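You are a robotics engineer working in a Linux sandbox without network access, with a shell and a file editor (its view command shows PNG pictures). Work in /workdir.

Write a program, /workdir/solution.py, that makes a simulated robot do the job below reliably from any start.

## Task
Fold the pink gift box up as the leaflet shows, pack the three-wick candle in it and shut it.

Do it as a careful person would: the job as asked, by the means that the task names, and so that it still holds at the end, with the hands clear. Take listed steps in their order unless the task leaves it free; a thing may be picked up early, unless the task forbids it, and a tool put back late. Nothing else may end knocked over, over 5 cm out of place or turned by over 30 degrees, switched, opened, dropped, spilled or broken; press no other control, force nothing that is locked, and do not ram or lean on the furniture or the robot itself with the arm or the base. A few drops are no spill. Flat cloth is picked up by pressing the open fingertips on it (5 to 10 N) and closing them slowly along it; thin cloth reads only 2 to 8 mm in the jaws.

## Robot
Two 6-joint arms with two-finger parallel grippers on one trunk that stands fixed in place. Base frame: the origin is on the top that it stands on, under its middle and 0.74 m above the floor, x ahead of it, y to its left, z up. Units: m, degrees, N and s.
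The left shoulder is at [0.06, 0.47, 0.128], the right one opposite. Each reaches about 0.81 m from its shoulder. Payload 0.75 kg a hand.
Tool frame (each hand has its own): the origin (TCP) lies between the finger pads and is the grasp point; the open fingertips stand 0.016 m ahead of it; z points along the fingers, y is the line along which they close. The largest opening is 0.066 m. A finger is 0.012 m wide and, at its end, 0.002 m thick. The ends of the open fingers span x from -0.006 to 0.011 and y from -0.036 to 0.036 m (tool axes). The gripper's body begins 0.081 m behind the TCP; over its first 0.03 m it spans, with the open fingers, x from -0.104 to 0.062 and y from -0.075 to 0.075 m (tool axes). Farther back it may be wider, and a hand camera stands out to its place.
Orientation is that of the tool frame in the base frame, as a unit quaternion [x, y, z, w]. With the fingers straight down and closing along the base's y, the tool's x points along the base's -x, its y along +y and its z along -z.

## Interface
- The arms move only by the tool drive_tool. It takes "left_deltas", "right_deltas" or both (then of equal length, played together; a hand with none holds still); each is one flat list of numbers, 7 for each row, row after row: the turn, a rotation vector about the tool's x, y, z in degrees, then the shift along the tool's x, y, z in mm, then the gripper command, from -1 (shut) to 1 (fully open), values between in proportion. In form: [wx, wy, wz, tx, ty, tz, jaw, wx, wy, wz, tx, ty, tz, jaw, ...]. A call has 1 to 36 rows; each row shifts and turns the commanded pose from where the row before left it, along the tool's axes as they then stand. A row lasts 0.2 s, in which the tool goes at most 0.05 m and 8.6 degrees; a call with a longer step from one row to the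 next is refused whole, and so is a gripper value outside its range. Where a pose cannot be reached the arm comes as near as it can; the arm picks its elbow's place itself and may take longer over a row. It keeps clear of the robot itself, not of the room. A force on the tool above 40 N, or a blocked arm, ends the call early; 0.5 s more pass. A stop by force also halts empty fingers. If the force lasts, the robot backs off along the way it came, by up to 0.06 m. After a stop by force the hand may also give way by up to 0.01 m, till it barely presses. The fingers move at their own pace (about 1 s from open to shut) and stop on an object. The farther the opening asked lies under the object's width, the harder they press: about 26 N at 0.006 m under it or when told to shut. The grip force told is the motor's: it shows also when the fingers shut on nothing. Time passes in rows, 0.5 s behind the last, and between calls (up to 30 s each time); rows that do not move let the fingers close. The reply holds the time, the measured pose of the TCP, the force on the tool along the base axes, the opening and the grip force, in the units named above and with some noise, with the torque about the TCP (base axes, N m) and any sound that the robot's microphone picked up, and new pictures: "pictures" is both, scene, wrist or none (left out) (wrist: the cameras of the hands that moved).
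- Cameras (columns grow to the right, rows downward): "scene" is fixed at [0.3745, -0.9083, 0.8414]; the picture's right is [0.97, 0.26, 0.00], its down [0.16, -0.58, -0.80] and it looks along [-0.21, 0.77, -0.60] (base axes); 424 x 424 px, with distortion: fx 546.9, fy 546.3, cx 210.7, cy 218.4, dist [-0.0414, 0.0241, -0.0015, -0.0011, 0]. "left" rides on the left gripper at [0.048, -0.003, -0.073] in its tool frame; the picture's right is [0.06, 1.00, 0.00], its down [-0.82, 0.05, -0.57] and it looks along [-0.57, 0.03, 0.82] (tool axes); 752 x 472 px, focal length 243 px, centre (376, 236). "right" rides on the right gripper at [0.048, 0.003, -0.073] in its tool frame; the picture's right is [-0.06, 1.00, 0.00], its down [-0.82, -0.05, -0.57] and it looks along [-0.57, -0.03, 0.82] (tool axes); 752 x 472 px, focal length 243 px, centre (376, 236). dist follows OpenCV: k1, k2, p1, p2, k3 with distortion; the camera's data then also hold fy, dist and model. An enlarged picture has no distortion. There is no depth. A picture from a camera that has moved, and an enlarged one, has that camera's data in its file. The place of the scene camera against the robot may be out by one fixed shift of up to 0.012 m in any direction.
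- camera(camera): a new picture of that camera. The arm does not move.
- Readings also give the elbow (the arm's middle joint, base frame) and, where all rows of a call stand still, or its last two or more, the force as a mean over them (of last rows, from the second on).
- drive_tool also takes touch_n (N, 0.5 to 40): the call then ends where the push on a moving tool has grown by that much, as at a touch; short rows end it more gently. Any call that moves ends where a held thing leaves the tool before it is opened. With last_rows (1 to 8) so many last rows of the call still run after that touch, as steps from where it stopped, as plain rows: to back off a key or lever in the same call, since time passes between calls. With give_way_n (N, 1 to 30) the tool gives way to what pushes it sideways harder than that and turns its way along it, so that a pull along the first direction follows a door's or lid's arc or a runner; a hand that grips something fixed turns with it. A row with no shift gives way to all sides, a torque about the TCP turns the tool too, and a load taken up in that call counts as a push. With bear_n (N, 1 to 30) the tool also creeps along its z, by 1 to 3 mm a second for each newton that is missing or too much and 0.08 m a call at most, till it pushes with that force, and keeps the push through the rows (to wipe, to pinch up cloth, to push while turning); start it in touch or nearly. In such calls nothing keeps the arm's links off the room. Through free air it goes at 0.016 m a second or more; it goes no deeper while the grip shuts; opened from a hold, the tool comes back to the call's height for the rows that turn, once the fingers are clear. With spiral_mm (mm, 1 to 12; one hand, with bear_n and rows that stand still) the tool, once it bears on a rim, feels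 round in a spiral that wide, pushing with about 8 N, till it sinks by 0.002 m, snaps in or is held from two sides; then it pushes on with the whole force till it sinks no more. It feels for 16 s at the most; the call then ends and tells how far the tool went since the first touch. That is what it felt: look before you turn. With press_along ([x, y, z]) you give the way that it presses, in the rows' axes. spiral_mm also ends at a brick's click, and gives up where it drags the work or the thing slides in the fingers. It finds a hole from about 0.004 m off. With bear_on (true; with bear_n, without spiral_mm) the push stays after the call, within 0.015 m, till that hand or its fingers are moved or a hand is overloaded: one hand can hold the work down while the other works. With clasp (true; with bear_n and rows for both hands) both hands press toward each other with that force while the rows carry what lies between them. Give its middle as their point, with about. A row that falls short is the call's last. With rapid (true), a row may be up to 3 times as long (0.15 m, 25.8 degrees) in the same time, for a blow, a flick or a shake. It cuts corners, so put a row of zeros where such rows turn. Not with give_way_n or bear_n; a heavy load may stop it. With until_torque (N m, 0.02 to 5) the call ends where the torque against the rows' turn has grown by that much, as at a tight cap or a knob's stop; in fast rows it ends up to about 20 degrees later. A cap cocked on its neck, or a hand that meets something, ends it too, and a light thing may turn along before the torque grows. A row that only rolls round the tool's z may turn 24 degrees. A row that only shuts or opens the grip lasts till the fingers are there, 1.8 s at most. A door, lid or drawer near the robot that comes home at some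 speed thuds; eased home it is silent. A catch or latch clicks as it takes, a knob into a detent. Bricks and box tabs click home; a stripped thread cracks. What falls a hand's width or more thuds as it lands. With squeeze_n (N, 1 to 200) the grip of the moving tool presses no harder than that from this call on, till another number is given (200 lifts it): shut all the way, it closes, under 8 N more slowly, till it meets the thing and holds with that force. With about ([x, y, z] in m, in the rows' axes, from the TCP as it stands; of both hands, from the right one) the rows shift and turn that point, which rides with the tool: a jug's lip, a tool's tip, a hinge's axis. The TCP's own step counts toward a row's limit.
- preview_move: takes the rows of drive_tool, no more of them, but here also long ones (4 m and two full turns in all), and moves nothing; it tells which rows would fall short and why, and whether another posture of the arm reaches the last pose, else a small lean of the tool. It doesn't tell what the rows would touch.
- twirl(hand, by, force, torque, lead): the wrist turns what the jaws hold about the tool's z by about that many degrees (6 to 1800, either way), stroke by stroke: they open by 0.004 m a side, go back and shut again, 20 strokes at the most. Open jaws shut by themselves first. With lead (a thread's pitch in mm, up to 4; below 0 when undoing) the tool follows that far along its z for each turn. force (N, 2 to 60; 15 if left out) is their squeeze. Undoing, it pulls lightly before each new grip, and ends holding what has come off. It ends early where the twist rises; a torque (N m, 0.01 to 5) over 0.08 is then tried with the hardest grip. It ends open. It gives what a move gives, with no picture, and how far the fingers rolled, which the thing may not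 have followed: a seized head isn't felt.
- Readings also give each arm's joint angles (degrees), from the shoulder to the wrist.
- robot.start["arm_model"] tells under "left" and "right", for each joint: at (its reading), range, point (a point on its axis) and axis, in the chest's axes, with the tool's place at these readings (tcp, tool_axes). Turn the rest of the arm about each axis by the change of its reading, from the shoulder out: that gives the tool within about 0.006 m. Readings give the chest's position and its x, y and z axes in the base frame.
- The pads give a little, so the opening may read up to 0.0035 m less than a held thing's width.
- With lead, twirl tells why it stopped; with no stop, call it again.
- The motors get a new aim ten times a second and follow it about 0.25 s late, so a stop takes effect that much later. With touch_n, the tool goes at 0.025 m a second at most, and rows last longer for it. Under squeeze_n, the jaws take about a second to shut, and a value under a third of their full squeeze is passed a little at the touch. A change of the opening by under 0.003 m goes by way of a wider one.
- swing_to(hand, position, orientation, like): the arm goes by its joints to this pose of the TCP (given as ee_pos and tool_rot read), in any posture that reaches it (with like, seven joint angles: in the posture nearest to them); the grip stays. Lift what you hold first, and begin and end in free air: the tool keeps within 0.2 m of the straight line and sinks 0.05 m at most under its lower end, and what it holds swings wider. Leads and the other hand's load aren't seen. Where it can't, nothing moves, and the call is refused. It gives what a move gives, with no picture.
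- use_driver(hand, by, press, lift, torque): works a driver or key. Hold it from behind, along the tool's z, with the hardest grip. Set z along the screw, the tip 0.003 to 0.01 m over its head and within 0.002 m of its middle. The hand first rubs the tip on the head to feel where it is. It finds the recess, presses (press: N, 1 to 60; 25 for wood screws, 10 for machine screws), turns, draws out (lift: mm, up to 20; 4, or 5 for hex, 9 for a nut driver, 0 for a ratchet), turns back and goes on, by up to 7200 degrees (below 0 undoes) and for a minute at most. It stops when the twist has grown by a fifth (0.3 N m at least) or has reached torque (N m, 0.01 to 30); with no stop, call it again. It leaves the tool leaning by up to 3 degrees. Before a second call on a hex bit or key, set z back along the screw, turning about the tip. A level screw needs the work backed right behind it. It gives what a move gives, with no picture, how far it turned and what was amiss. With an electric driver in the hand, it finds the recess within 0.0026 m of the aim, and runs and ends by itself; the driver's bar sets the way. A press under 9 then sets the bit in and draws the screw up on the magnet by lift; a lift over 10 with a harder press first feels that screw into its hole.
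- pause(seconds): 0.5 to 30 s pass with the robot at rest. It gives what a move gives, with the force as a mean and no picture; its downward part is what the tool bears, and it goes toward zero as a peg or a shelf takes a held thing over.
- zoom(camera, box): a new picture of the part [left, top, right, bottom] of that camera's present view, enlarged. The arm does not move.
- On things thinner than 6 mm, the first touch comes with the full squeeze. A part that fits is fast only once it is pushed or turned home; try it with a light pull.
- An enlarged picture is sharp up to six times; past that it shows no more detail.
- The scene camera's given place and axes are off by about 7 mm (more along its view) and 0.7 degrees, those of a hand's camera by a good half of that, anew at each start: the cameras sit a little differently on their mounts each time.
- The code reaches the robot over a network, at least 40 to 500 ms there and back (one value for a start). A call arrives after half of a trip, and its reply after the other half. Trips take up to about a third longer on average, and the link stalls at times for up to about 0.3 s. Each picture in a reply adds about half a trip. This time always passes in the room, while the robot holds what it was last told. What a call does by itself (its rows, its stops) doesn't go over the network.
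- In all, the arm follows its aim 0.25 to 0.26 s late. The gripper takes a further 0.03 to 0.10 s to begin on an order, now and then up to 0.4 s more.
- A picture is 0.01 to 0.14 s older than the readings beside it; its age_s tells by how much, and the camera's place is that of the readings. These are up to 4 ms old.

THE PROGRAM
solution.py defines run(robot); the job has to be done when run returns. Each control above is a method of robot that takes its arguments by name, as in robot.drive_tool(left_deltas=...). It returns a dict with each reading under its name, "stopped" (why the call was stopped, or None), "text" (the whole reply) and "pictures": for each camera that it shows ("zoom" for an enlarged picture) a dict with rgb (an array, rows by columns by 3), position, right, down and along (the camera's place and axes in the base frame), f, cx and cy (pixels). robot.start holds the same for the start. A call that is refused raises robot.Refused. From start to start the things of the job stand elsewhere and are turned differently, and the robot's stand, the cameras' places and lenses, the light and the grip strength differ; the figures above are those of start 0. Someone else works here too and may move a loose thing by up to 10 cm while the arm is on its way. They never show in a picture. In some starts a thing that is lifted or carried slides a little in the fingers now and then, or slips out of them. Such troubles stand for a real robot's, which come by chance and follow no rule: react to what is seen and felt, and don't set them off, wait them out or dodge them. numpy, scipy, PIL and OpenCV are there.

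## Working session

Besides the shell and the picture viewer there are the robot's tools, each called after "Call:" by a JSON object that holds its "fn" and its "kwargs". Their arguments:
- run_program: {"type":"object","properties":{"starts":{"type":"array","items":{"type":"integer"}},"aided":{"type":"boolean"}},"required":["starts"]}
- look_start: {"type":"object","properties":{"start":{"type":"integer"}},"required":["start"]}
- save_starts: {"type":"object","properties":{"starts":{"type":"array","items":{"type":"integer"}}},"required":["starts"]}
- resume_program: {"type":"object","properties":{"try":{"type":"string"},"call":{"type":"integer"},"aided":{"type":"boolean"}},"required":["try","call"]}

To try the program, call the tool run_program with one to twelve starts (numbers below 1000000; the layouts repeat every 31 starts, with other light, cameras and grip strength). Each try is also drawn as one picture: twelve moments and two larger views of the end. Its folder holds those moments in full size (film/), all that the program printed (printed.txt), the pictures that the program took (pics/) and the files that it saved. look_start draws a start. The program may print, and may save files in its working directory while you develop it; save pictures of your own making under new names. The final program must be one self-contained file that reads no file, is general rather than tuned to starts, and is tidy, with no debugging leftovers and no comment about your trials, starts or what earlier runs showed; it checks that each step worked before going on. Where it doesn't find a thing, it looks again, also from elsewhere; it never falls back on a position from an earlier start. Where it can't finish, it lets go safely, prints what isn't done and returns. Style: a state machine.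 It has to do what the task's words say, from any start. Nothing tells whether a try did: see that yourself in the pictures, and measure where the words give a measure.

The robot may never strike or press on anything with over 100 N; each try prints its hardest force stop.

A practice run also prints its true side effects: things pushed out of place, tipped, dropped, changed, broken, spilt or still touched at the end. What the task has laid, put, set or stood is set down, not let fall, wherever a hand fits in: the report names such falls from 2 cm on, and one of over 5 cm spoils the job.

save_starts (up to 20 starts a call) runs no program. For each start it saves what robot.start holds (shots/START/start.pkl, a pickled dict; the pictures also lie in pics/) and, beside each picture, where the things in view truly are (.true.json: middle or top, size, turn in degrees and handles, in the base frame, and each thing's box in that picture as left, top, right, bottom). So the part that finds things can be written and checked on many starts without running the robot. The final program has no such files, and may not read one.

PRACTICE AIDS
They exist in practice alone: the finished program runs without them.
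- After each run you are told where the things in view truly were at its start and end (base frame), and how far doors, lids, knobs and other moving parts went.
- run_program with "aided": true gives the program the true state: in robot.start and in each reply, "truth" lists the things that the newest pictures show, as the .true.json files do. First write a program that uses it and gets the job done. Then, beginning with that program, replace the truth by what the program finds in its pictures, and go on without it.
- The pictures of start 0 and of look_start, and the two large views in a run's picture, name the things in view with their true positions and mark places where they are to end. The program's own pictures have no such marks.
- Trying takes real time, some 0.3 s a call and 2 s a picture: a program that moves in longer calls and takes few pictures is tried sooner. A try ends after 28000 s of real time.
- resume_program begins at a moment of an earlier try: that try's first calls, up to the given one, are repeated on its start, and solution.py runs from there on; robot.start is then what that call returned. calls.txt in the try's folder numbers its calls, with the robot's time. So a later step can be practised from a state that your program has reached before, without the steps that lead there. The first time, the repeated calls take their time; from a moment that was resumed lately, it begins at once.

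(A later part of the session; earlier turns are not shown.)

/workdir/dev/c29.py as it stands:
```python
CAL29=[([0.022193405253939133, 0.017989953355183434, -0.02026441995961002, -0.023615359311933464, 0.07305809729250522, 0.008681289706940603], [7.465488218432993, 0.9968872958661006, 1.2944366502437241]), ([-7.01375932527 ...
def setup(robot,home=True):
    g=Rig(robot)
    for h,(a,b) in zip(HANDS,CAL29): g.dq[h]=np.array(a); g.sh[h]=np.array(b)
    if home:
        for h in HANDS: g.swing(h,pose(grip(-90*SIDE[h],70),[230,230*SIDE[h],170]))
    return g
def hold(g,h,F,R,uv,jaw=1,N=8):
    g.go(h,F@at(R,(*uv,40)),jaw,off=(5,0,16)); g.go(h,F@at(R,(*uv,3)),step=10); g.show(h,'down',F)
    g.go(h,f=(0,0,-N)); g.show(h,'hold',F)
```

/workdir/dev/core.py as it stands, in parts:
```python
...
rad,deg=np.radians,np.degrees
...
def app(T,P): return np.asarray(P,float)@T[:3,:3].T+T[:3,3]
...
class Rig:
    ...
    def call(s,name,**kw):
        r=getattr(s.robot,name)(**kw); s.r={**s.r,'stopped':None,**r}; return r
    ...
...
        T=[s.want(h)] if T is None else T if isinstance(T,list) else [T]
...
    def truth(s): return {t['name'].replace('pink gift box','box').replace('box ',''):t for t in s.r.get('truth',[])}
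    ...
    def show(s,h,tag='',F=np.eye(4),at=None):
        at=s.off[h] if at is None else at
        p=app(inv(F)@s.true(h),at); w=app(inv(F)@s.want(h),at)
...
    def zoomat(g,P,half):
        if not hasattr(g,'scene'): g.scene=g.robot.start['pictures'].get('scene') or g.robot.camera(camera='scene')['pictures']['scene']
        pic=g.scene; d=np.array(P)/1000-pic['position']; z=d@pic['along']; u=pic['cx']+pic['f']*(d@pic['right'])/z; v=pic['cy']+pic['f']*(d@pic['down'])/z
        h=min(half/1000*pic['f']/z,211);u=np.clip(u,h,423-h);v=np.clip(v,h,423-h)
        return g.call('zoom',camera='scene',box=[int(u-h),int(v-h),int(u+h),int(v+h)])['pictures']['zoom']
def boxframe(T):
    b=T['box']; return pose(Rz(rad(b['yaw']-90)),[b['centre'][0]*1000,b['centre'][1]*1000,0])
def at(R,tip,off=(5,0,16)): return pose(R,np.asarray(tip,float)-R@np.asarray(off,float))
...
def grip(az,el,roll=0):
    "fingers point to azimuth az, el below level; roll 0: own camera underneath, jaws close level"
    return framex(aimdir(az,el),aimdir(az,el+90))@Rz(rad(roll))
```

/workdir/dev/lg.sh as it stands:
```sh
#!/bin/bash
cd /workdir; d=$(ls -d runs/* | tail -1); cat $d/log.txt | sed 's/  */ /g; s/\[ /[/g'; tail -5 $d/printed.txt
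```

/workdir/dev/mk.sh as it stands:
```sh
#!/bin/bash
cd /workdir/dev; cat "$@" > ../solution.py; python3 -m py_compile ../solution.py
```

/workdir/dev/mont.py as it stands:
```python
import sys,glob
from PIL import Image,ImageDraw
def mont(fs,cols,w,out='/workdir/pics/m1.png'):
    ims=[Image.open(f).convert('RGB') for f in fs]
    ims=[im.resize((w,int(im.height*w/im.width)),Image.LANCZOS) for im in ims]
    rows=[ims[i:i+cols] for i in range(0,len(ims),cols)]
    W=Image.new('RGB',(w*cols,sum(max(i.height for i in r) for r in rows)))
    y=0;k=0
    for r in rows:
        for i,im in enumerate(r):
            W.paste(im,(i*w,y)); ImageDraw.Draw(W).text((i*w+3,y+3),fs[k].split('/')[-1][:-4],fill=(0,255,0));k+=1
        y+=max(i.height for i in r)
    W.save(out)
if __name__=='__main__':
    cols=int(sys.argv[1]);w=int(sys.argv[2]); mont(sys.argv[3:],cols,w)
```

```bash
cd /workdir/dev
cat > e5.py <<'EOF'
def run(robot):
    g=setup(robot); F=boxframe(g.truth()); B=F[:3,:3]
    hold(g,'right',F,grip(90,48),(62,-20),N=10)
    R=grip(-90,40,-90); off=(5,-33.5*np.sign(R[2,1]),16)
    g.go('left',F@at(R,(75,145,50),off),1,off=off)
    g.go('left',F@at(R,(75,142,1),off),step=10,pictures='wrist'); g.show('left',0,F)
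    g.go('left',[F@at(R,(75,134,1),off)]*2,step=4,f=[B@[0,-2,-1],B@[0,-5,-1]]); g.show('left',0,F)
    D=lambda a:np.array([0,np.cos(rad(a)),np.sin(rad(a))]); H=np.array([75,85,1.5])
    for a in(10,20,30,40,50,60):
        g.go('left',[F@at(R,H+49*D(b),off) for b in(a-5,a)],step=4,f=[B@D(b)*-5 for b in(a-5,a)]); g.show('left',a,F)
    g.zoomat(app(F,(60,100,30)),80)
    g.go('left',F@at(R,H+65*D(60),off),pictures='wrist'); g.show('left','free',F)
    g.go('left',F@at(R,H+65*D(0),off)); g.show('left','free',F)
    g.go('left',F@at(R,H+40*D(0),off),step=5); g.show('left','under',F)
    for a in(45,60,75,90,105,120):
        g.go('left',[F@at(R,H+40*D(b),off) for b in range(0,a+1,15)],step=8); g.show('left',a,F)
        g.go('left',[F@at(R,H+40*D(b),off) for b in range(a,0,-15)],step=8); g.show('left','back',F)
    g.call('pause',seconds=20); g.show('left','later',F)
    g.zoomat(app(F,(60,100,30)),80)
EOF
./mk.sh core.py c29.py e5.py
```

```text
(no output)
```

Call:
{"fn": "run_program", "kwargs": {"starts": [29], "aided": true}}

```text
start 29: the program ran to its end; ended at 92 s after 32 calls; force stops 0; side effects: gift mailer is still touched; picture: runs/014_start29/film.png
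truly, at the start (base frame, m): pink gift box middle [0.222, -0.014, 0.002], turned 89.0 degrees; three-wick candle middle [0.108, 0.269, 0.017], turned 28.0 degrees; pink gift box inside top [0.218, -0.014, 0.003], turned 89.0 degrees; pink gift box left front ear middle [0.3, -0.123, 0.002], turned to -0.0 degrees (shut 90.0, open 0.0); pink gift box front wall middle [0.302, -0.014, 0.002], turned to 0.0 degrees (shut 90.0, open 0.0); pink gift box left outer wall middle [0.22, -0.129, 0.002], turned to -0.0 degrees (shut 90.0, open 0.0); pink gift box left wall top middle [0.22, -0.158, 0.002], turned to 0.0 degrees (shut 90.0, open 0.0); pink gift box right front ear middle [0.302, 0.094, 0.002], turned to -0.0 degrees (shut 90.0, open 0.0); pink gift box left inner wall middle [0.22, -0.188, 0.002], turned to 0.0 degrees (shut 90.0, open 0.0); pink gift box left back ear middle [0.141, -0.121, 0.002], turned to 0.0 degrees (shut 90.0, open 0.0); pink gift box right outer wall middle [0.223, 0.101, 0.002], turned to -0.0 degrees (shut 90.0, open 0.0); pink gift box back wall middle [0.141, -0.013, 0.002], turned to -0.0 degrees (shut 90.0, open 0.0); pink gift box right inner wall middle [0.223, 0.161, 0.002], turned to 0.0 degrees (shut 90.0, open 0.0); pink gift box right wall top middle [0.223, 0.131, 0.002], turned to 0.0 degrees (shut 90.0, open 0.0); pink gift box right back ear middle [0.143, 0.096, 0.002], turned to 0.0 degrees (shut 90.0, open 0.0); pink gift box left lid wing middle [0.06, -0.108, 0.002], turned to 0.0 degrees (shut 90.0, open 0.0)
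truly, at the end (base frame, m): pink gift box middle [0.222, -0.015, 0.002], turned 89.0 degrees; three-wick candle middle [0.108, 0.269, 0.017], turned 28.0 degrees; pink gift box inside top [0.218, -0.014, 0.003], turned 89.0 degrees; pink gift box right front ear middle [0.303, 0.08, 0.022], turned to 62.0 degrees (shut 90.0, open 0.0); pink gift box front wall middle [0.302, -0.016, 0.002], turned to 0.0 degrees (shut 90.0, open 0.0); pink gift box left front ear middle [0.299, -0.124, 0.002], turned to 0.0 degrees (shut 90.0, open 0.0); pink gift box right outer wall middle [0.224, 0.1, 0.002], turned to 0.0 degrees (shut 90.0, open 0.0); pink gift box right wall top middle [0.224, 0.13, 0.002], turned to -0.0 degrees (shut 90.0, open 0.0); pink gift box right inner wall middle [0.225, 0.16, 0.002], turned to -0.0 degrees (shut 90.0, open 0.0); pink gift box left outer wall middle [0.22, -0.129, 0.002], turned to 0.1 degrees (shut 90.0, open 0.0); pink gift box left wall top middle [0.22, -0.159, 0.002], turned to -0.0 degrees (shut 90.0, open 0.0); pink gift box back wall middle [0.141, -0.013, 0.002], turned to -0.0 degrees (shut 90.0, open 0.0); pink gift box left inner wall middle [0.219, -0.189, 0.002], turned to -0.0 degrees (shut 90.0, open 0.0); pink gift box right back ear middle [0.145, 0.095, 0.002], turned to 0.0 degrees (shut 90.0, open 0.0); pink gift box left back ear middle [0.141, -0.122, 0.002], turned to 0.0 degrees (shut 90.0, open 0.0); pink gift box lid middle [0.063, -0.012, 0.002], turned to -0.0 degrees (shut 90.0, open 0.0)
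truly, parts that move: pink gift box left front ear turns from 90 (shut) to 0 (open) degrees: -0 at the start, -0 to -0 on the way, 0 at the end; pink gift box front wall turns from 90 (shut) to 0 (open) degrees: 0 at the start, 0 to 0.4 on the way, 0 at the end; pink gift box left outer wall turns from 90 (shut) to 0 (open) degrees: -0 at the start, -0 to 0.1 on the way, 0.1 at the end; pink gift box left wall top turns from 90 (shut) to 0 (open) degrees: 0 at the start, 0 to 0 on the way, -0 at the end; pink gift box right front ear turns from 90 (shut) to 0 (open) degrees: -0 at the start, -0 to 121.7 on the way, 62 at the end; pink gift box left inner wall turns from 90 (shut) to 0 (open) degrees: 0 at the start, 0 to 0 on the way, -0 at the end; pink gift box left back ear turns from 90 (shut) to 0 (open) degrees: 0 at the start, 0 to 0 on the way, 0 at the end; pink gift box right outer wall turns from 90 (shut) to 0 (open) degrees: -0 at the start, -0 to -0 on the way, 0 at the end
```

```bash
/workdir/dev/lg.sh
```

```text
down r 9.2 tip [61.1 -19.1 4.8] err [-0.9 0.9 1.8] F [0.9 1.9 -2.8] {} [[0.222, -0.012, 0.002], 89.0, 0]
hold r 10.8 tip [61.1 -19.8 4.6] err [-0.9 0.2 1.6] F [1.6 3.1 -11.1] {} [[0.222, -0.013, 0.002], 90.0, 0]
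0 l 16.6 tip [76. 142. 0.6] err [1. 0. -0.4] F [1. -1.8 -2. ] {} [[0.222, -0.013, 0.002], 89.0, 0]
0 l 18.3 tip [76.4 133.9 0.9] err [1.4 -0.1 -0.1] F [-0.4 -5.1 -2.5] {} [[0.222, -0.014, 0.002], 89.0, 0]
10 l 20.1 tip [76.9 133.6 5.2] err [1.9 0.4 -4.8] F [-0. -5.6 -1.9] {'right front ear': 5.0} [[0.222, -0.014, 0.002], 89.0, 0]
20 l 21.8 tip [76.9 131.3 14.8] err [1.9 0.3 -3.5] F [-1.6 -3.2 -1.8] {'right front ear': 16.2} [[0.222, -0.014, 0.002], 89.0, 0]
30 l 23.4 tip [76.7 127.7 23.9] err [1.7 0.3 -2.1] F [-0.5 -4.3 -3.2] {'right front ear': 27.6} [[0.222, -0.014, 0.002], 89.0, 0]
40 l 24.9 tip [76.7 123.6 30.8] err [1.7 1. -2.2] F [-0.4 -4.3 -4.3] {'right front ear': 36.8} [[0.222, -0.014, 0.002], 89.0, 0]
50 l 26.5 tip [76.6 117.8 37. ] err [1.6 1.3 -2. ] F [-1. -2.6 -3.6] {'right front ear': 46.6} [[0.222, -0.014, 0.002], 89.0, 0]
60 l 28.1 tip [76.7 111.3 42.2] err [1.7 1.8 -1.7] F [-2. -0.2 -1.9] {'right front ear': 56.4} [[0.222, -0.014, 0.002], 89.0, 0]
free l 29.6 tip [72.7 118.1 52.6] err [-2.3 0.6 -5.1] F [-2. 4.2 4.5] {'right front ear': 25.7} [[0.222, -0.014, 0.002], 89.0, 0]
free l 31.2 tip [74.8 148.7 1.9] err [-0.2 -1.3 0.4] F [-1. 2.4 3.3] {'right front ear': 25.7} [[0.222, -0.014, 0.002], 89.0, 0]
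under l 33.0 tip [74.6 126.5 1.2] err [-0.4 1.5 -0.3] F [1.5 -3.1 -3.1] {'right front ear': 25.7} [[0.222, -0.014, 0.002], 89.0, 0]
45 l 35.3 tip [74.8 113.8 23. ] err [-0.2 0.6 -6.8] F [0.1 -0.4 0.2] {'right front ear': 39.8} [[0.222, -0.014, 0.002], 89.0, 0]
back l 37.1 tip [72.6 122.2 12.1] err [-2.4 -1.4 0.2] F [1.2 0.2 2.7] {'right front ear': 26.6} [[0.222, -0.014, 0.002], 89.0, 0]
60 l 39.9 tip [73.7 107.5 29.1] err [-1.3 2.5 -7. ] F [0.4 -0.9 0.1] {'right front ear': 53.2} [[0.222, -0.014, 0.002], 89.0, 0]
back l 42.1 tip [74. 123.6 10.8] err [-1. -0.1 -1. ] F [1. -0.3 1.9] {'right front ear': 27.2} [[0.222, -0.014, 0.002], 89.0, 0]
75 l 45.3 tip [74.6 97. 36.3] err [-0.4 1.6 -3.9] F [1.3 -2.6 -1.8] {'right front ear': 72.8} [[0.222, -0.014, 0.002], 89.0, 0]
back l 47.9 tip [73.7 123.6 9.5] err [-1.3 -0.1 -2.4] F [-0.1 1.2 3.1] {'right front ear': 35.3} [[0.222, -0.014, 0.002], 89.0, 0]
90 l 51.5 tip [74.6 86.6 37.6] err [-0.4 1.6 -3.9] F [0.8 -2.1 -2.3] {'right front ear': 88.2} [[0.222, -0.014, 0.002], 89.0, 0]
back l 54.5 tip [74.3 122.5 9.1] err [-0.7 -1.1 -2.8] F [-1. 3.3 5.9] {'right front ear': 43.7} [[0.222, -0.014, 0.002], 89.0, 0]
105 l 58.7 tip [74.7 76.2 35.3] err [-0.3 1.5 -4.8] F [0.8 -1.9 -1.1] {'right front ear': 104.7} [[0.222, -0.014, 0.002], 89.0, 0]
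back l 62.0 tip [75. 124. 11.2] err [0. 0.3 -0.7] F [0.3 -0. 1.1] {'right front ear': 52.8} [[0.222, -0.014, 0.002], 89.0, 0]
120 l 66.5 tip [75.1 66.2 31.1] err [0.1 1.2 -5. ] F [-0.4 0.4 1.1] {'right front ear': 121.5} [[0.222, -0.014, 0.002], 89.0, 0]
back l 70.3 tip [75.3 122.7 9.9] err [0.3 -1. -1.9] F [-1. 2.1 2.6] {'right front ear': 62.1} [[0.222, -0.014, 0.002], 89.0, 0]
later l 91.1 tip [72.8 126. 5.9] err [-2.2 2.3 -6. ] F [0.6 -0.5 1.2] {'right front ear': 62.0} [[0.222, -0.015, 0.002], 89.0, 0]
```

```bash
cd /workdir/dev
cat > e5.py <<'EOF'
def run(robot):
    g=setup(robot); F=boxframe(g.truth()); B=F[:3,:3]
    hold(g,'right',F,grip(90,48),(-10,-30),N=10)
    R=grip(-90,40,-90); off=(5,-33.5*np.sign(R[2,1]),16)
    u=-78
    g.go('left',F@at(R,(u,145,50),off),1,off=off)
    g.go('left',F@at(R,(u,142,1),off),step=10); g.show('left',0,F)
    g.go('left',[F@at(R,(u,134,1),off)]*2,step=4,f=[B@[0,-2,-1],B@[0,-4,-1]]); g.show('left',0,F)
    D=lambda a:np.array([0,np.cos(rad(a)),np.sin(rad(a))]); H=np.array([u,85,1.5])
    A=range(5,66,5)
    g.go('left',[F@at(R,H+49*D(b),off) for b in A],step=5,f=[B@D(b)*-4 for b in A]); g.show('left',60,F)
    g.go('left',[F@at(R,H+65*D(b),off) for b in(60,30,0)],pictures='both'); g.show('left','free',F)
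    g.go('left',F@at(R,H+40*D(0),off),step=5); g.show('left','under',F)
    g.go('left',[F@at(R,H+40*D(b),off) for b in range(0,121,15)],step=8); g.show('left',120,F)
    for a in(135,150,165,175,185):
        g.go('left',F@at(R,H+36*D(a),off),step=5); g.show('left',a,F)
    g.zoomat(app(F,(-60,60,30)),80)
    g.go('left',[F@at(R,H+40*D(b),off) for b in range(165,0,-15)],step=10,pictures='both'); g.show('left','back',F)
    # under the wall
    g.go('left',F@at(R,(-95,100,1),off),step=8); g.show('left','',F)
    g.go('left',F@at(R,(-95,88,3),off),step=4); g.show('left','',F)
    g.go('left',F@at(R,(-95,78,8),off),step=4); g.show('left','',F)
    E=lambda a:np.array([-np.cos(rad(a)),0,np.sin(rad(a))]); H=np.array([-54,75,1.5])
    for a in(20,40,60,80):
        g.go('left',F@at(R,H+42*E(a),off),step=5,pictures='scene'); g.show('left',a,F)
    g.zoomat(app(F,(-60,0,80)),200)
EOF
./mk.sh core.py c29.py e5.py
```

```text
(no output)
```

Call:
{"fn": "run_program", "kwargs": {"starts": [29], "aided": true}}

```text
start 29: the program ran to its end; ended at 53 s after 27 calls; force stops 1, the hardest at 40 N; side effects: gift mailer is still touched; picture: runs/015_start29/film.png
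truly, at the start (base frame, m): pink gift box middle [0.222, -0.014, 0.002], turned 89.0 degrees; three-wick candle middle [0.108, 0.269, 0.017], turned 28.0 degrees; pink gift box inside top [0.218, -0.014, 0.003], turned 89.0 degrees; pink gift box left front ear middle [0.3, -0.123, 0.002], turned to -0.0 degrees (shut 90.0, open 0.0); pink gift box front wall middle [0.302, -0.014, 0.002], turned to 0.0 degrees (shut 90.0, open 0.0); pink gift box left outer wall middle [0.22, -0.129, 0.002], turned to -0.0 degrees (shut 90.0, open 0.0); pink gift box left wall top middle [0.22, -0.158, 0.002], turned to 0.0 degrees (shut 90.0, open 0.0); pink gift box right front ear middle [0.302, 0.094, 0.002], turned to -0.0 degrees (shut 90.0, open 0.0); pink gift box left inner wall middle [0.22, -0.188, 0.002], turned to 0.0 degrees (shut 90.0, open 0.0); pink gift box left back ear middle [0.141, -0.121, 0.002], turned to 0.0 degrees (shut 90.0, open 0.0); pink gift box right outer wall middle [0.223, 0.101, 0.002], turned to -0.0 degrees (shut 90.0, open 0.0); pink gift box back wall middle [0.141, -0.013, 0.002], turned to -0.0 degrees (shut 90.0, open 0.0); pink gift box right inner wall middle [0.223, 0.161, 0.002], turned to 0.0 degrees (shut 90.0, open 0.0); pink gift box right wall top middle [0.223, 0.131, 0.002], turned to 0.0 degrees (shut 90.0, open 0.0); pink gift box right back ear middle [0.143, 0.096, 0.002], turned to 0.0 degrees (shut 90.0, open 0.0); pink gift box left lid wing middle [0.06, -0.108, 0.002], turned to 0.0 degrees (shut 90.0, open 0.0)
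truly, at the end (base frame, m): pink gift box middle [0.222, -0.013, 0.002], turned 89.0 degrees; three-wick candle middle [0.108, 0.269, 0.017], turned 28.0 degrees; pink gift box inside top [0.218, -0.013, 0.003], turned 89.0 degrees; pink gift box left outer wall middle [0.221, -0.128, 0.002], turned to 0.0 degrees (shut 90.0, open 0.0); pink gift box back wall middle [0.141, -0.012, 0.002], turned to 0.0 degrees (shut 90.0, open 0.0); pink gift box right back ear middle [0.144, 0.096, 0.002], turned to 0.0 degrees (shut 90.0, open 0.0); pink gift box front wall middle [0.302, -0.014, 0.002], turned to -0.0 degrees (shut 90.0, open 0.0); pink gift box left back ear middle [0.142, -0.12, 0.002], turned to 0.0 degrees (shut 90.0, open 0.0); pink gift box right outer wall middle [0.223, 0.102, 0.002], turned to 0.0 degrees (shut 90.0, open 0.0); pink gift box left wall top middle [0.221, -0.158, 0.002], turned to -0.0 degrees (shut 90.0, open 0.0); pink gift box left front ear middle [0.3, -0.122, 0.002], turned to 0.0 degrees (shut 90.0, open 0.0); pink gift box right wall top middle [0.223, 0.132, 0.002], turned to -0.0 degrees (shut 90.0, open 0.0); pink gift box right lid wing middle [0.062, 0.085, 0.002], turned to -0.0 degrees (shut 90.0, open 0.0); pink gift box left inner wall middle [0.22, -0.187, 0.002], turned to -0.0 degrees (shut 90.0, open 0.0); pink gift box right inner wall middle [0.224, 0.161, 0.002], turned to -0.0 degrees (shut 90.0, open 0.0); pink gift box lid middle [0.062, -0.011, 0.002], turned to -0.0 degrees (shut 90.0, open 0.0)
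truly, parts that move: pink gift box left front ear turns from 90 (shut) to 0 (open) degrees: -0 at the start, -0 to -0 on the way, 0 at the end; pink gift box front wall turns from 90 (shut) to 0 (open) degrees: 0 at the start, 0 to 0 on the way, -0 at the end; pink gift box left outer wall turns from 90 (shut) to 0 (open) degrees: -0 at the start, -0 to -0 on the way, 0 at the end; pink gift box left wall top turns from 90 (shut) to 0 (open) degrees: 0 at the start, 0 to 0 on the way, -0 at the end; pink gift box right front ear turns from 90 (shut) to 0 (open) degrees: -0 at the start, -0 to -0 on the way, -0 at the end; pink gift box left inner wall turns from 90 (shut) to 0 (open) degrees: 0 at the start, 0 to 0 on the way, -0 at the end; pink gift box left back ear turns from 90 (shut) to 0 (open) degrees: 0 at the start, 0 to 0 on the way, 0 at the end; pink gift box right outer wall turns from 90 (shut) to 0 (open) degrees: -0 at the start, -0 to -0 on the way, 0 at the end
```

```bash
cd /workdir; dev/lg.sh; python3 dev/mont.py 4 424 $(ls -d runs/* | tail -1)/pics/*zoom.png $(ls -d runs/* | tail -1)/pics/0[1-9]*left.png
```

```text
down r 8.8 tip [-10. -29.6 4.8] err [0. 0.4 1.8] F [1.9 6.4 -5.4] {} [[0.222, -0.012, 0.002], 89.0, 0]
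hold r 10.3 tip [-9.8 -30.3 4.3] err [0.2 -0.3 1.3] F [0.8 2.8 -12.8] {} [[0.222, -0.013, 0.002], 89.0, 0]
0 l 16.1 tip [-77.6 141.8 2.3] err [0.4 -0.2 1.3] F [3.7 -18.4 -19.9] {} [[0.222, -0.013, 0.002], 89.0, 0]
0 l 17.7 tip [-79.4 130.3 2.7] err [-1.4 -3.7 1.7] F [0.8 -5. -3.6] {} [[0.222, -0.013, 0.002], 89.0, 0]
60 l 21.2 tip [-78.4 107. 44.1] err [-0.4 1.3 -1.8] F [-2.4 6.9 1.2] {} [[0.222, -0.013, 0.002], 89.0, 0]
free l 23.1 tip [-77. 149.3 2.2] err [1. -0.7 0.7] F [-1.6 5.8 5.3] {} [[0.222, -0.013, 0.002], 89.0, 0]
STOPPED stopped in row 3 (left hand): the force on the tool passed its limit at 40 N (the readings are from after the stop); the commanded pose is now the measured one
under l 24.8 tip [-75.6 145.7 2.5] err [0. 0. 0.] F [0.2 -0.8 -1.4] {} [[0.222, -0.013, 0.002], 89.0, 0]
120 l 29.4 tip [-77.1 66.2 40.1] err [0.9 1.2 4. ] F [3.7 -20.4 -21.7] {} [[0.222, -0.013, 0.002], 89.0, 0]
135 l 30.9 tip [-77.2 60. 31.7] err [0.8 0.4 4.7] F [-5.5 22.6 16.2] {} [[0.222, -0.013, 0.002], 89.0, 0]
150 l 32.3 tip [-76.6 52.6 23.8] err [1.4 -1.2 4.3] F [-12.5 58. 50.2] {} [[0.222, -0.013, 0.002], 89.0, 0]
165 l 33.5 tip [-78.2 49.7 16. ] err [-0.2 -0.5 5.2] F [-1.2 4.6 2.7] {} [[0.222, -0.013, 0.002], 89.0, 0]
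175 l 34.7 tip [-76.7 48.2 9.9] err [1.3 -0.9 5.2] F [-3.7 16.5 15.4] {} [[0.222, -0.013, 0.002], 89.0, 0]
185 l 35.9 tip [-76.7 46.9 4.5] err [1.3 -2.2 6.1] F [-4.9 22.8 21.2] {} [[0.222, -0.013, 0.002], 89.0, 0]
back l 41.6 tip [-76.4 123.7 16.1] err [1.6 0. 4.2] F [-5.5 22.9 23.2] {} [[0.222, -0.013, 0.002], 89.0, 0]
 l 43.4 tip [-93.9 100.2 5.1] err [1.1 0.2 4.1] F [-0.1 -4.2 -8.5] {} [[0.222, -0.013, 0.002], 89.0, 0]
 l 45.0 tip [-94.2 88.9 6.6] err [0.8 0.9 3.6] F [-3.1 13. 9.5] {} [[0.222, -0.013, 0.002], 89.0, 0]
 l 46.4 tip [-94.3 79.2 12.6] err [0.7 1.2 4.6] F [3.3 -24.1 -29.2] {} [[0.222, -0.013, 0.002], 89.0, 0]
20 l 47.6 tip [-94.2 77.2 18. ] err [-0.7 2.2 2.2] F [3.9 -22.3 -24.4] {} [[0.222, -0.013, 0.002], 89.0, 0]
40 l 49.1 tip [-84.9 76.6 30.3] err [1.3 1.6 1.8] F [-6. 28.3 23.4] {} [[0.222, -0.013, 0.002], 89.0, 0]
60 l 50.7 tip [-74.3 75.5 39.3] err [0.7 0.5 1.4] F [-10. 43.4 35.6] {} [[0.222, -0.013, 0.002], 89.0, 0]
80 l 52.2 tip [-62. 76.3 45.3] err [-0.8 1.3 2.4] F [-4.3 17. 11.8] {} [[0.222, -0.013, 0.002], 89.0, 0]
```

View /workdir/pics/m1.png

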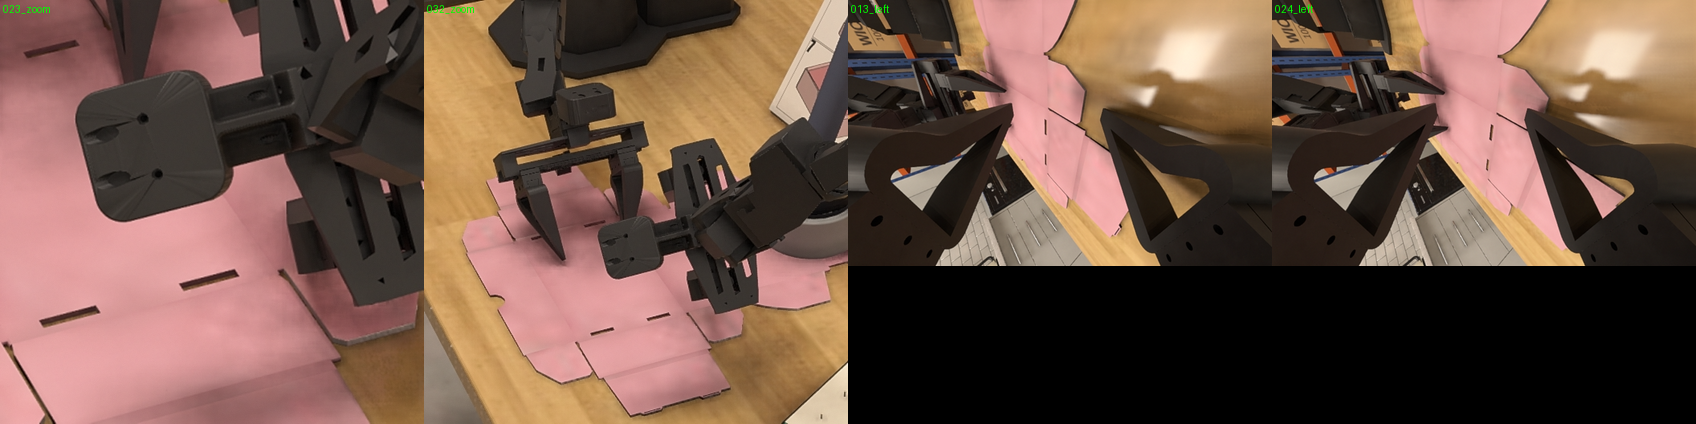

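```bash
cd /workdir; ls dev runs; cat dev/core.py
```

```text
dev:
c29.py
cal.pkl
core.py
e1.py
e2.py
e3.py
e4.py
e5.py
e6.py
lg.sh
lib0.py
mk.sh
mont.py
qc.py
rect.py
t.py
v0.py

runs:
002_start1
004_start7
005_start4
006_start4
007_start4
008_start4
009_start29
010_start29
011_start29
012_start29
013_start29
014_start29
015_start29
import numpy as np, cv2, pickle
from scipy.spatial.transform import Rotation as Rot
from scipy.optimize import least_squares
from scipy.ndimage import map_coordinates
np.set_printoptions(precision=1,suppress=True,linewidth=170)
HANDS=('left','right'); SIDE={'left':1,'right':-1}
rad,deg=np.radians,np.degrees
_log=None
def log(*a):
    global _log
    if _log is None: _log=open('log.txt','w')
    print(*a,file=_log,flush=True)
def unit(v):
    v=np.asarray(v,float); return v/np.linalg.norm(v)
def rv(v): return cv2.Rodrigues(np.asarray(v,float))[0]
def rotvec(R): return Rot.from_matrix(R).as_rotvec()
def Rx(a): return rv([a,0,0])
def Ry(a): return rv([0,a,0])
def Rz(a): return rv([0,0,a])
def pose(R=np.eye(3),p=(0,0,0)):
    T=np.eye(4);T[:3,:3]=R;T[:3,3]=p;return T
def inv(T): return pose(T[:3,:3].T,-T[:3,:3].T@T[:3,3])
def app(T,P): return np.asarray(P,float)@T[:3,:3].T+T[:3,3]
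def framex(z,x):
    z=unit(z); x=np.asarray(x,float); x=unit(x-z*(x@z)); return np.column_stack([x,np.cross(z,x),z])
TOOL=np.array([[0,0,1.],[0,1,0],[-1,0,0]])
SH={h:np.array([60,470.*SIDE[h],128]) for h in HANDS}
def fk(h,q,full=False):
    R=Rz(q[0])@Ry(q[1]); e=SH[h]+R@[60,0,300]; R=R@Ry(q[2]-np.pi/2); w=e+R@[300,0,0]
    R=R@Rx(q[3])@Ry(q[4])@Rx(q[5]); T=pose(R@TOOL,w+R@[200,0,0])
    return (T,e,w) if full else T
def canon(h,a):
    s=-SIDE[h]; return rad([s*a[0],a[1],a[3],s*a[4],a[5],s*a[6]])
LO=rad([-175,-104,2,-175,-105,-175]);HI=rad([175,70,178,175,126,175])
def ik(h,T,near=None):
    R=T[:3,:3]; w=T[:3,3]-200*R[:,2]-SH[h]; hd=np.arctan2(w[1],w[0]); r=np.hypot(w[0],w[1]); L=np.hypot(60,300); a0=np.arctan2(60,300); d=min(np.hypot(r,w[2]),L+299.9)
    sh=np.arctan2(r,w[2])-np.arccos((L*L+d*d-9e4)/(2*L*d))-a0
    el=np.pi-np.arccos((L*L+9e4-d*d)/(2*L*300))+a0
    M=(Rz(hd)@Ry(sh+el-np.pi/2)).T@R@TOOL.T; out=[]
    for s in(1,-1):
        out.append(np.array([hd,sh,el,np.arctan2(s*M[1,0],-s*M[2,0]),s*np.arccos(np.clip(M[0,0],-1,1)),np.arctan2(s*M[0,1],s*M[0,2])]))
    return out[0] if near is None else min(out,key=lambda q:abs(q-near).sum())
FRIC=rad([.15,.65,.45,.15,.28,.2]); SAG=rad([0,-.6,-.3,0,0,0]); K=np.array([43,265,227,10.4,37,10.4])
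def jac(h,q,off):
    p=app(fk(h,q),off); return np.array([(app(fk(h,q+1e-4*d),off)-p)*10 for d in np.eye(6)]).T

def between(A,Bm,t,at=(0,0,0)):
    R=A[:3,:3]@rv(rotvec(A[:3,:3].T@Bm[:3,:3])*t); p=app(A,at)*(1-t)+app(Bm,at)*t
    return pose(R,p-R@np.asarray(at,float))
class Rig:
    def __init__(s,robot):
        s.robot=robot; s.r=dict(robot.start)
        s.cmd={h:s.read(h) for h in HANDS}
        s.jaw={h:float(np.clip(s.r[h+'_opening']/0.033-1,-1,1)) for h in HANDS}
        s.dq={h:np.zeros(6) for h in HANDS}; s.sh={h:np.zeros(3) for h in HANDS}
        s.force={h:np.zeros(3) for h in HANDS}; s.off={h:(5,0,16) for h in HANDS}; s.aim={h:s.q(h) for h in HANDS}; s.lead={h:np.zeros(6) for h in HANDS}
    def read(s,h): return pose(Rot.from_quat(s.r[h+'_tool_rot']).as_matrix(),np.array(s.r[h+'_ee_pos'])*1000)
    def q(s,h): return ik(h,s.read(h),canon(h,s.r[h+'_joint angles']))
    def true(s,h,q=None): return pose(p=s.sh[h])@fk(h,(s.q(h) if q is None else q)+s.dq[h])
    def want(s,h): return s.true(h,s.aim[h])
    def joints(s,h,T,near): return ik(h,pose(p=-s.sh[h])@T,near+s.dq[h])-s.dq[h]
    def call(s,name,**kw):
        r=getattr(s.robot,name)(**kw); s.r={**s.r,'stopped':None,**r}; return r
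    def swing(s,h,T):
        q=s.joints(h,T,s.aim[h]); C=fk(h,q)
        s.call('swing_to',hand=h,position=list(C[:3,3]/1000),orientation=list(Rot.from_matrix(C[:3,:3]).as_quat()))
        s.cmd[h]=C; s.aim[h]=q; s.lead[h][:]=0
    def play(s,ways,**kw):
        n=max(len(w) for w in ways.values()); ways={h:w+[w[-1]]*(n-len(w)) for h,w in ways.items()}
        pic=kw.pop('pictures',None)
        for i in range(0,n,36):
            a={}
            for h,w in ways.items():
                rows=[]
                for T,j,f,off in w[i:i+36]:
                    q=s.joints(h,T,s.aim[h]); s.lead[h]=np.clip(s.lead[h]+3*(q-s.aim[h]),-FRIC,FRIC); s.aim[h]=q
                    s.force[h]=f; s.off[h]=off; C=fk(h,q+s.lead[h]+SAG+jac(h,q,off).T@f/K); D=inv(s.cmd[h])@C; s.cmd[h]=C; s.jaw[h]=j
                    rows+=[*deg(rotvec(D[:3,:3])),*D[:3,3],j]
                a[h+'_deltas']=[float(x) for x in rows]
            if pic and i+36>=n: a['pictures']=pic
            r=s.call('drive_tool',**a,**kw)
            if 'lick' in r['text'] or 'ound' in r['text']: log('SOUND',[l for l in r['text'].split('\n') if 'lick' in l or 'ound' in l])
            if r['stopped']:
                log('STOPPED',r['stopped'])
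                for h in ways: s.cmd[h]=s.read(h); s.aim[h]=s.q(h); s.lead[h][:]=0; s.force[h]=np.zeros(3)
                break
        return s.r
    def path(s,h,Ts,j=None,step=25,turn=6,f=(0,0,0),off=None):
        j=s.jaw[h] if j is None else j; A=s.want(h); out=[]; f0=s.force[h]; off=s.off[h] if off is None else off
        fs=f if isinstance(f,list) else [f]*len(Ts)
        for T,f in zip(Ts,fs):
            f=np.array(f,float)
            n=max(1,int(np.ceil(max(np.linalg.norm(f-f0)/2.5,np.linalg.norm(T[:3,3]-A[:3,3])/step,deg(np.linalg.norm(rotvec(A[:3,:3].T@T[:3,:3])))/turn))))
            out+=[(between(A,T,k/n,off),j,f0+(f-f0)*k/n,off) for k in range(1,n+1)]; A=T; f0=f
        return out
    def go(s,h,T=None,j=None,step=25,turn=6,f=(0,0,0),off=None,**kw):
        T=[s.want(h)] if T is None else T if isinstance(T,list) else [T]
        return s.play({h:s.path(h,T,j,step,turn,f,off)},**kw)
    def truth(s): return {t['name'].replace('pink gift box','box').replace('box ',''):t for t in s.r.get('truth',[])}
    def angles(s):
        T=s.truth(); return {k:t['now'] for k,t in T.items() if 'now' in t and abs(t['now'])>0.5},[T['box'][k] for k in('centre','yaw','tilt')] if 'box' in T else None
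    def felt(s,h):
        q=s.q(h); tau=K*(ik(h,s.cmd[h],q)-q-SAG); w=1/(K*FRIC+.03)
        return np.linalg.lstsq(jac(h,q,s.off[h]).T*w[:,None],tau*w,rcond=None)[0]
    def show(s,h,tag='',F=np.eye(4),at=None):
        at=s.off[h] if at is None else at
        p=app(inv(F)@s.true(h),at); w=app(inv(F)@s.want(h),at)
        log(tag,h[0],s.r['t'],'tip',p,'err',p-w,'F',F[:3,:3].T@s.felt(h),*s.angles())
    def zoomat(g,P,half):
        if not hasattr(g,'scene'): g.scene=g.robot.start['pictures'].get('scene') or g.robot.camera(camera='scene')['pictures']['scene']
        pic=g.scene; d=np.array(P)/1000-pic['position']; z=d@pic['along']; u=pic['cx']+pic['f']*(d@pic['right'])/z; v=pic['cy']+pic['f']*(d@pic['down'])/z
        h=min(half/1000*pic['f']/z,211);u=np.clip(u,h,423-h);v=np.clip(v,h,423-h)
        return g.call('zoom',camera='scene',box=[int(u-h),int(v-h),int(u+h),int(v+h)])['pictures']['zoom']
def boxframe(T):
    b=T['box']; return pose(Rz(rad(b['yaw']-90)),[b['centre'][0]*1000,b['centre'][1]*1000,0])
def at(R,tip,off=(5,0,16)): return pose(R,np.asarray(tip,float)-R@np.asarray(off,float))
def aimdir(az,el): return np.array([np.cos(rad(az))*np.cos(rad(el)),np.sin(rad(az))*np.cos(rad(el)),-np.sin(rad(el))])
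def grip(az,el,roll=0):
    "fingers point to azimuth az, el below level; roll 0: own camera underneath, jaws close level"
    return framex(aimdir(az,el),aimdir(az,el+90))@Rz(rad(roll))
```

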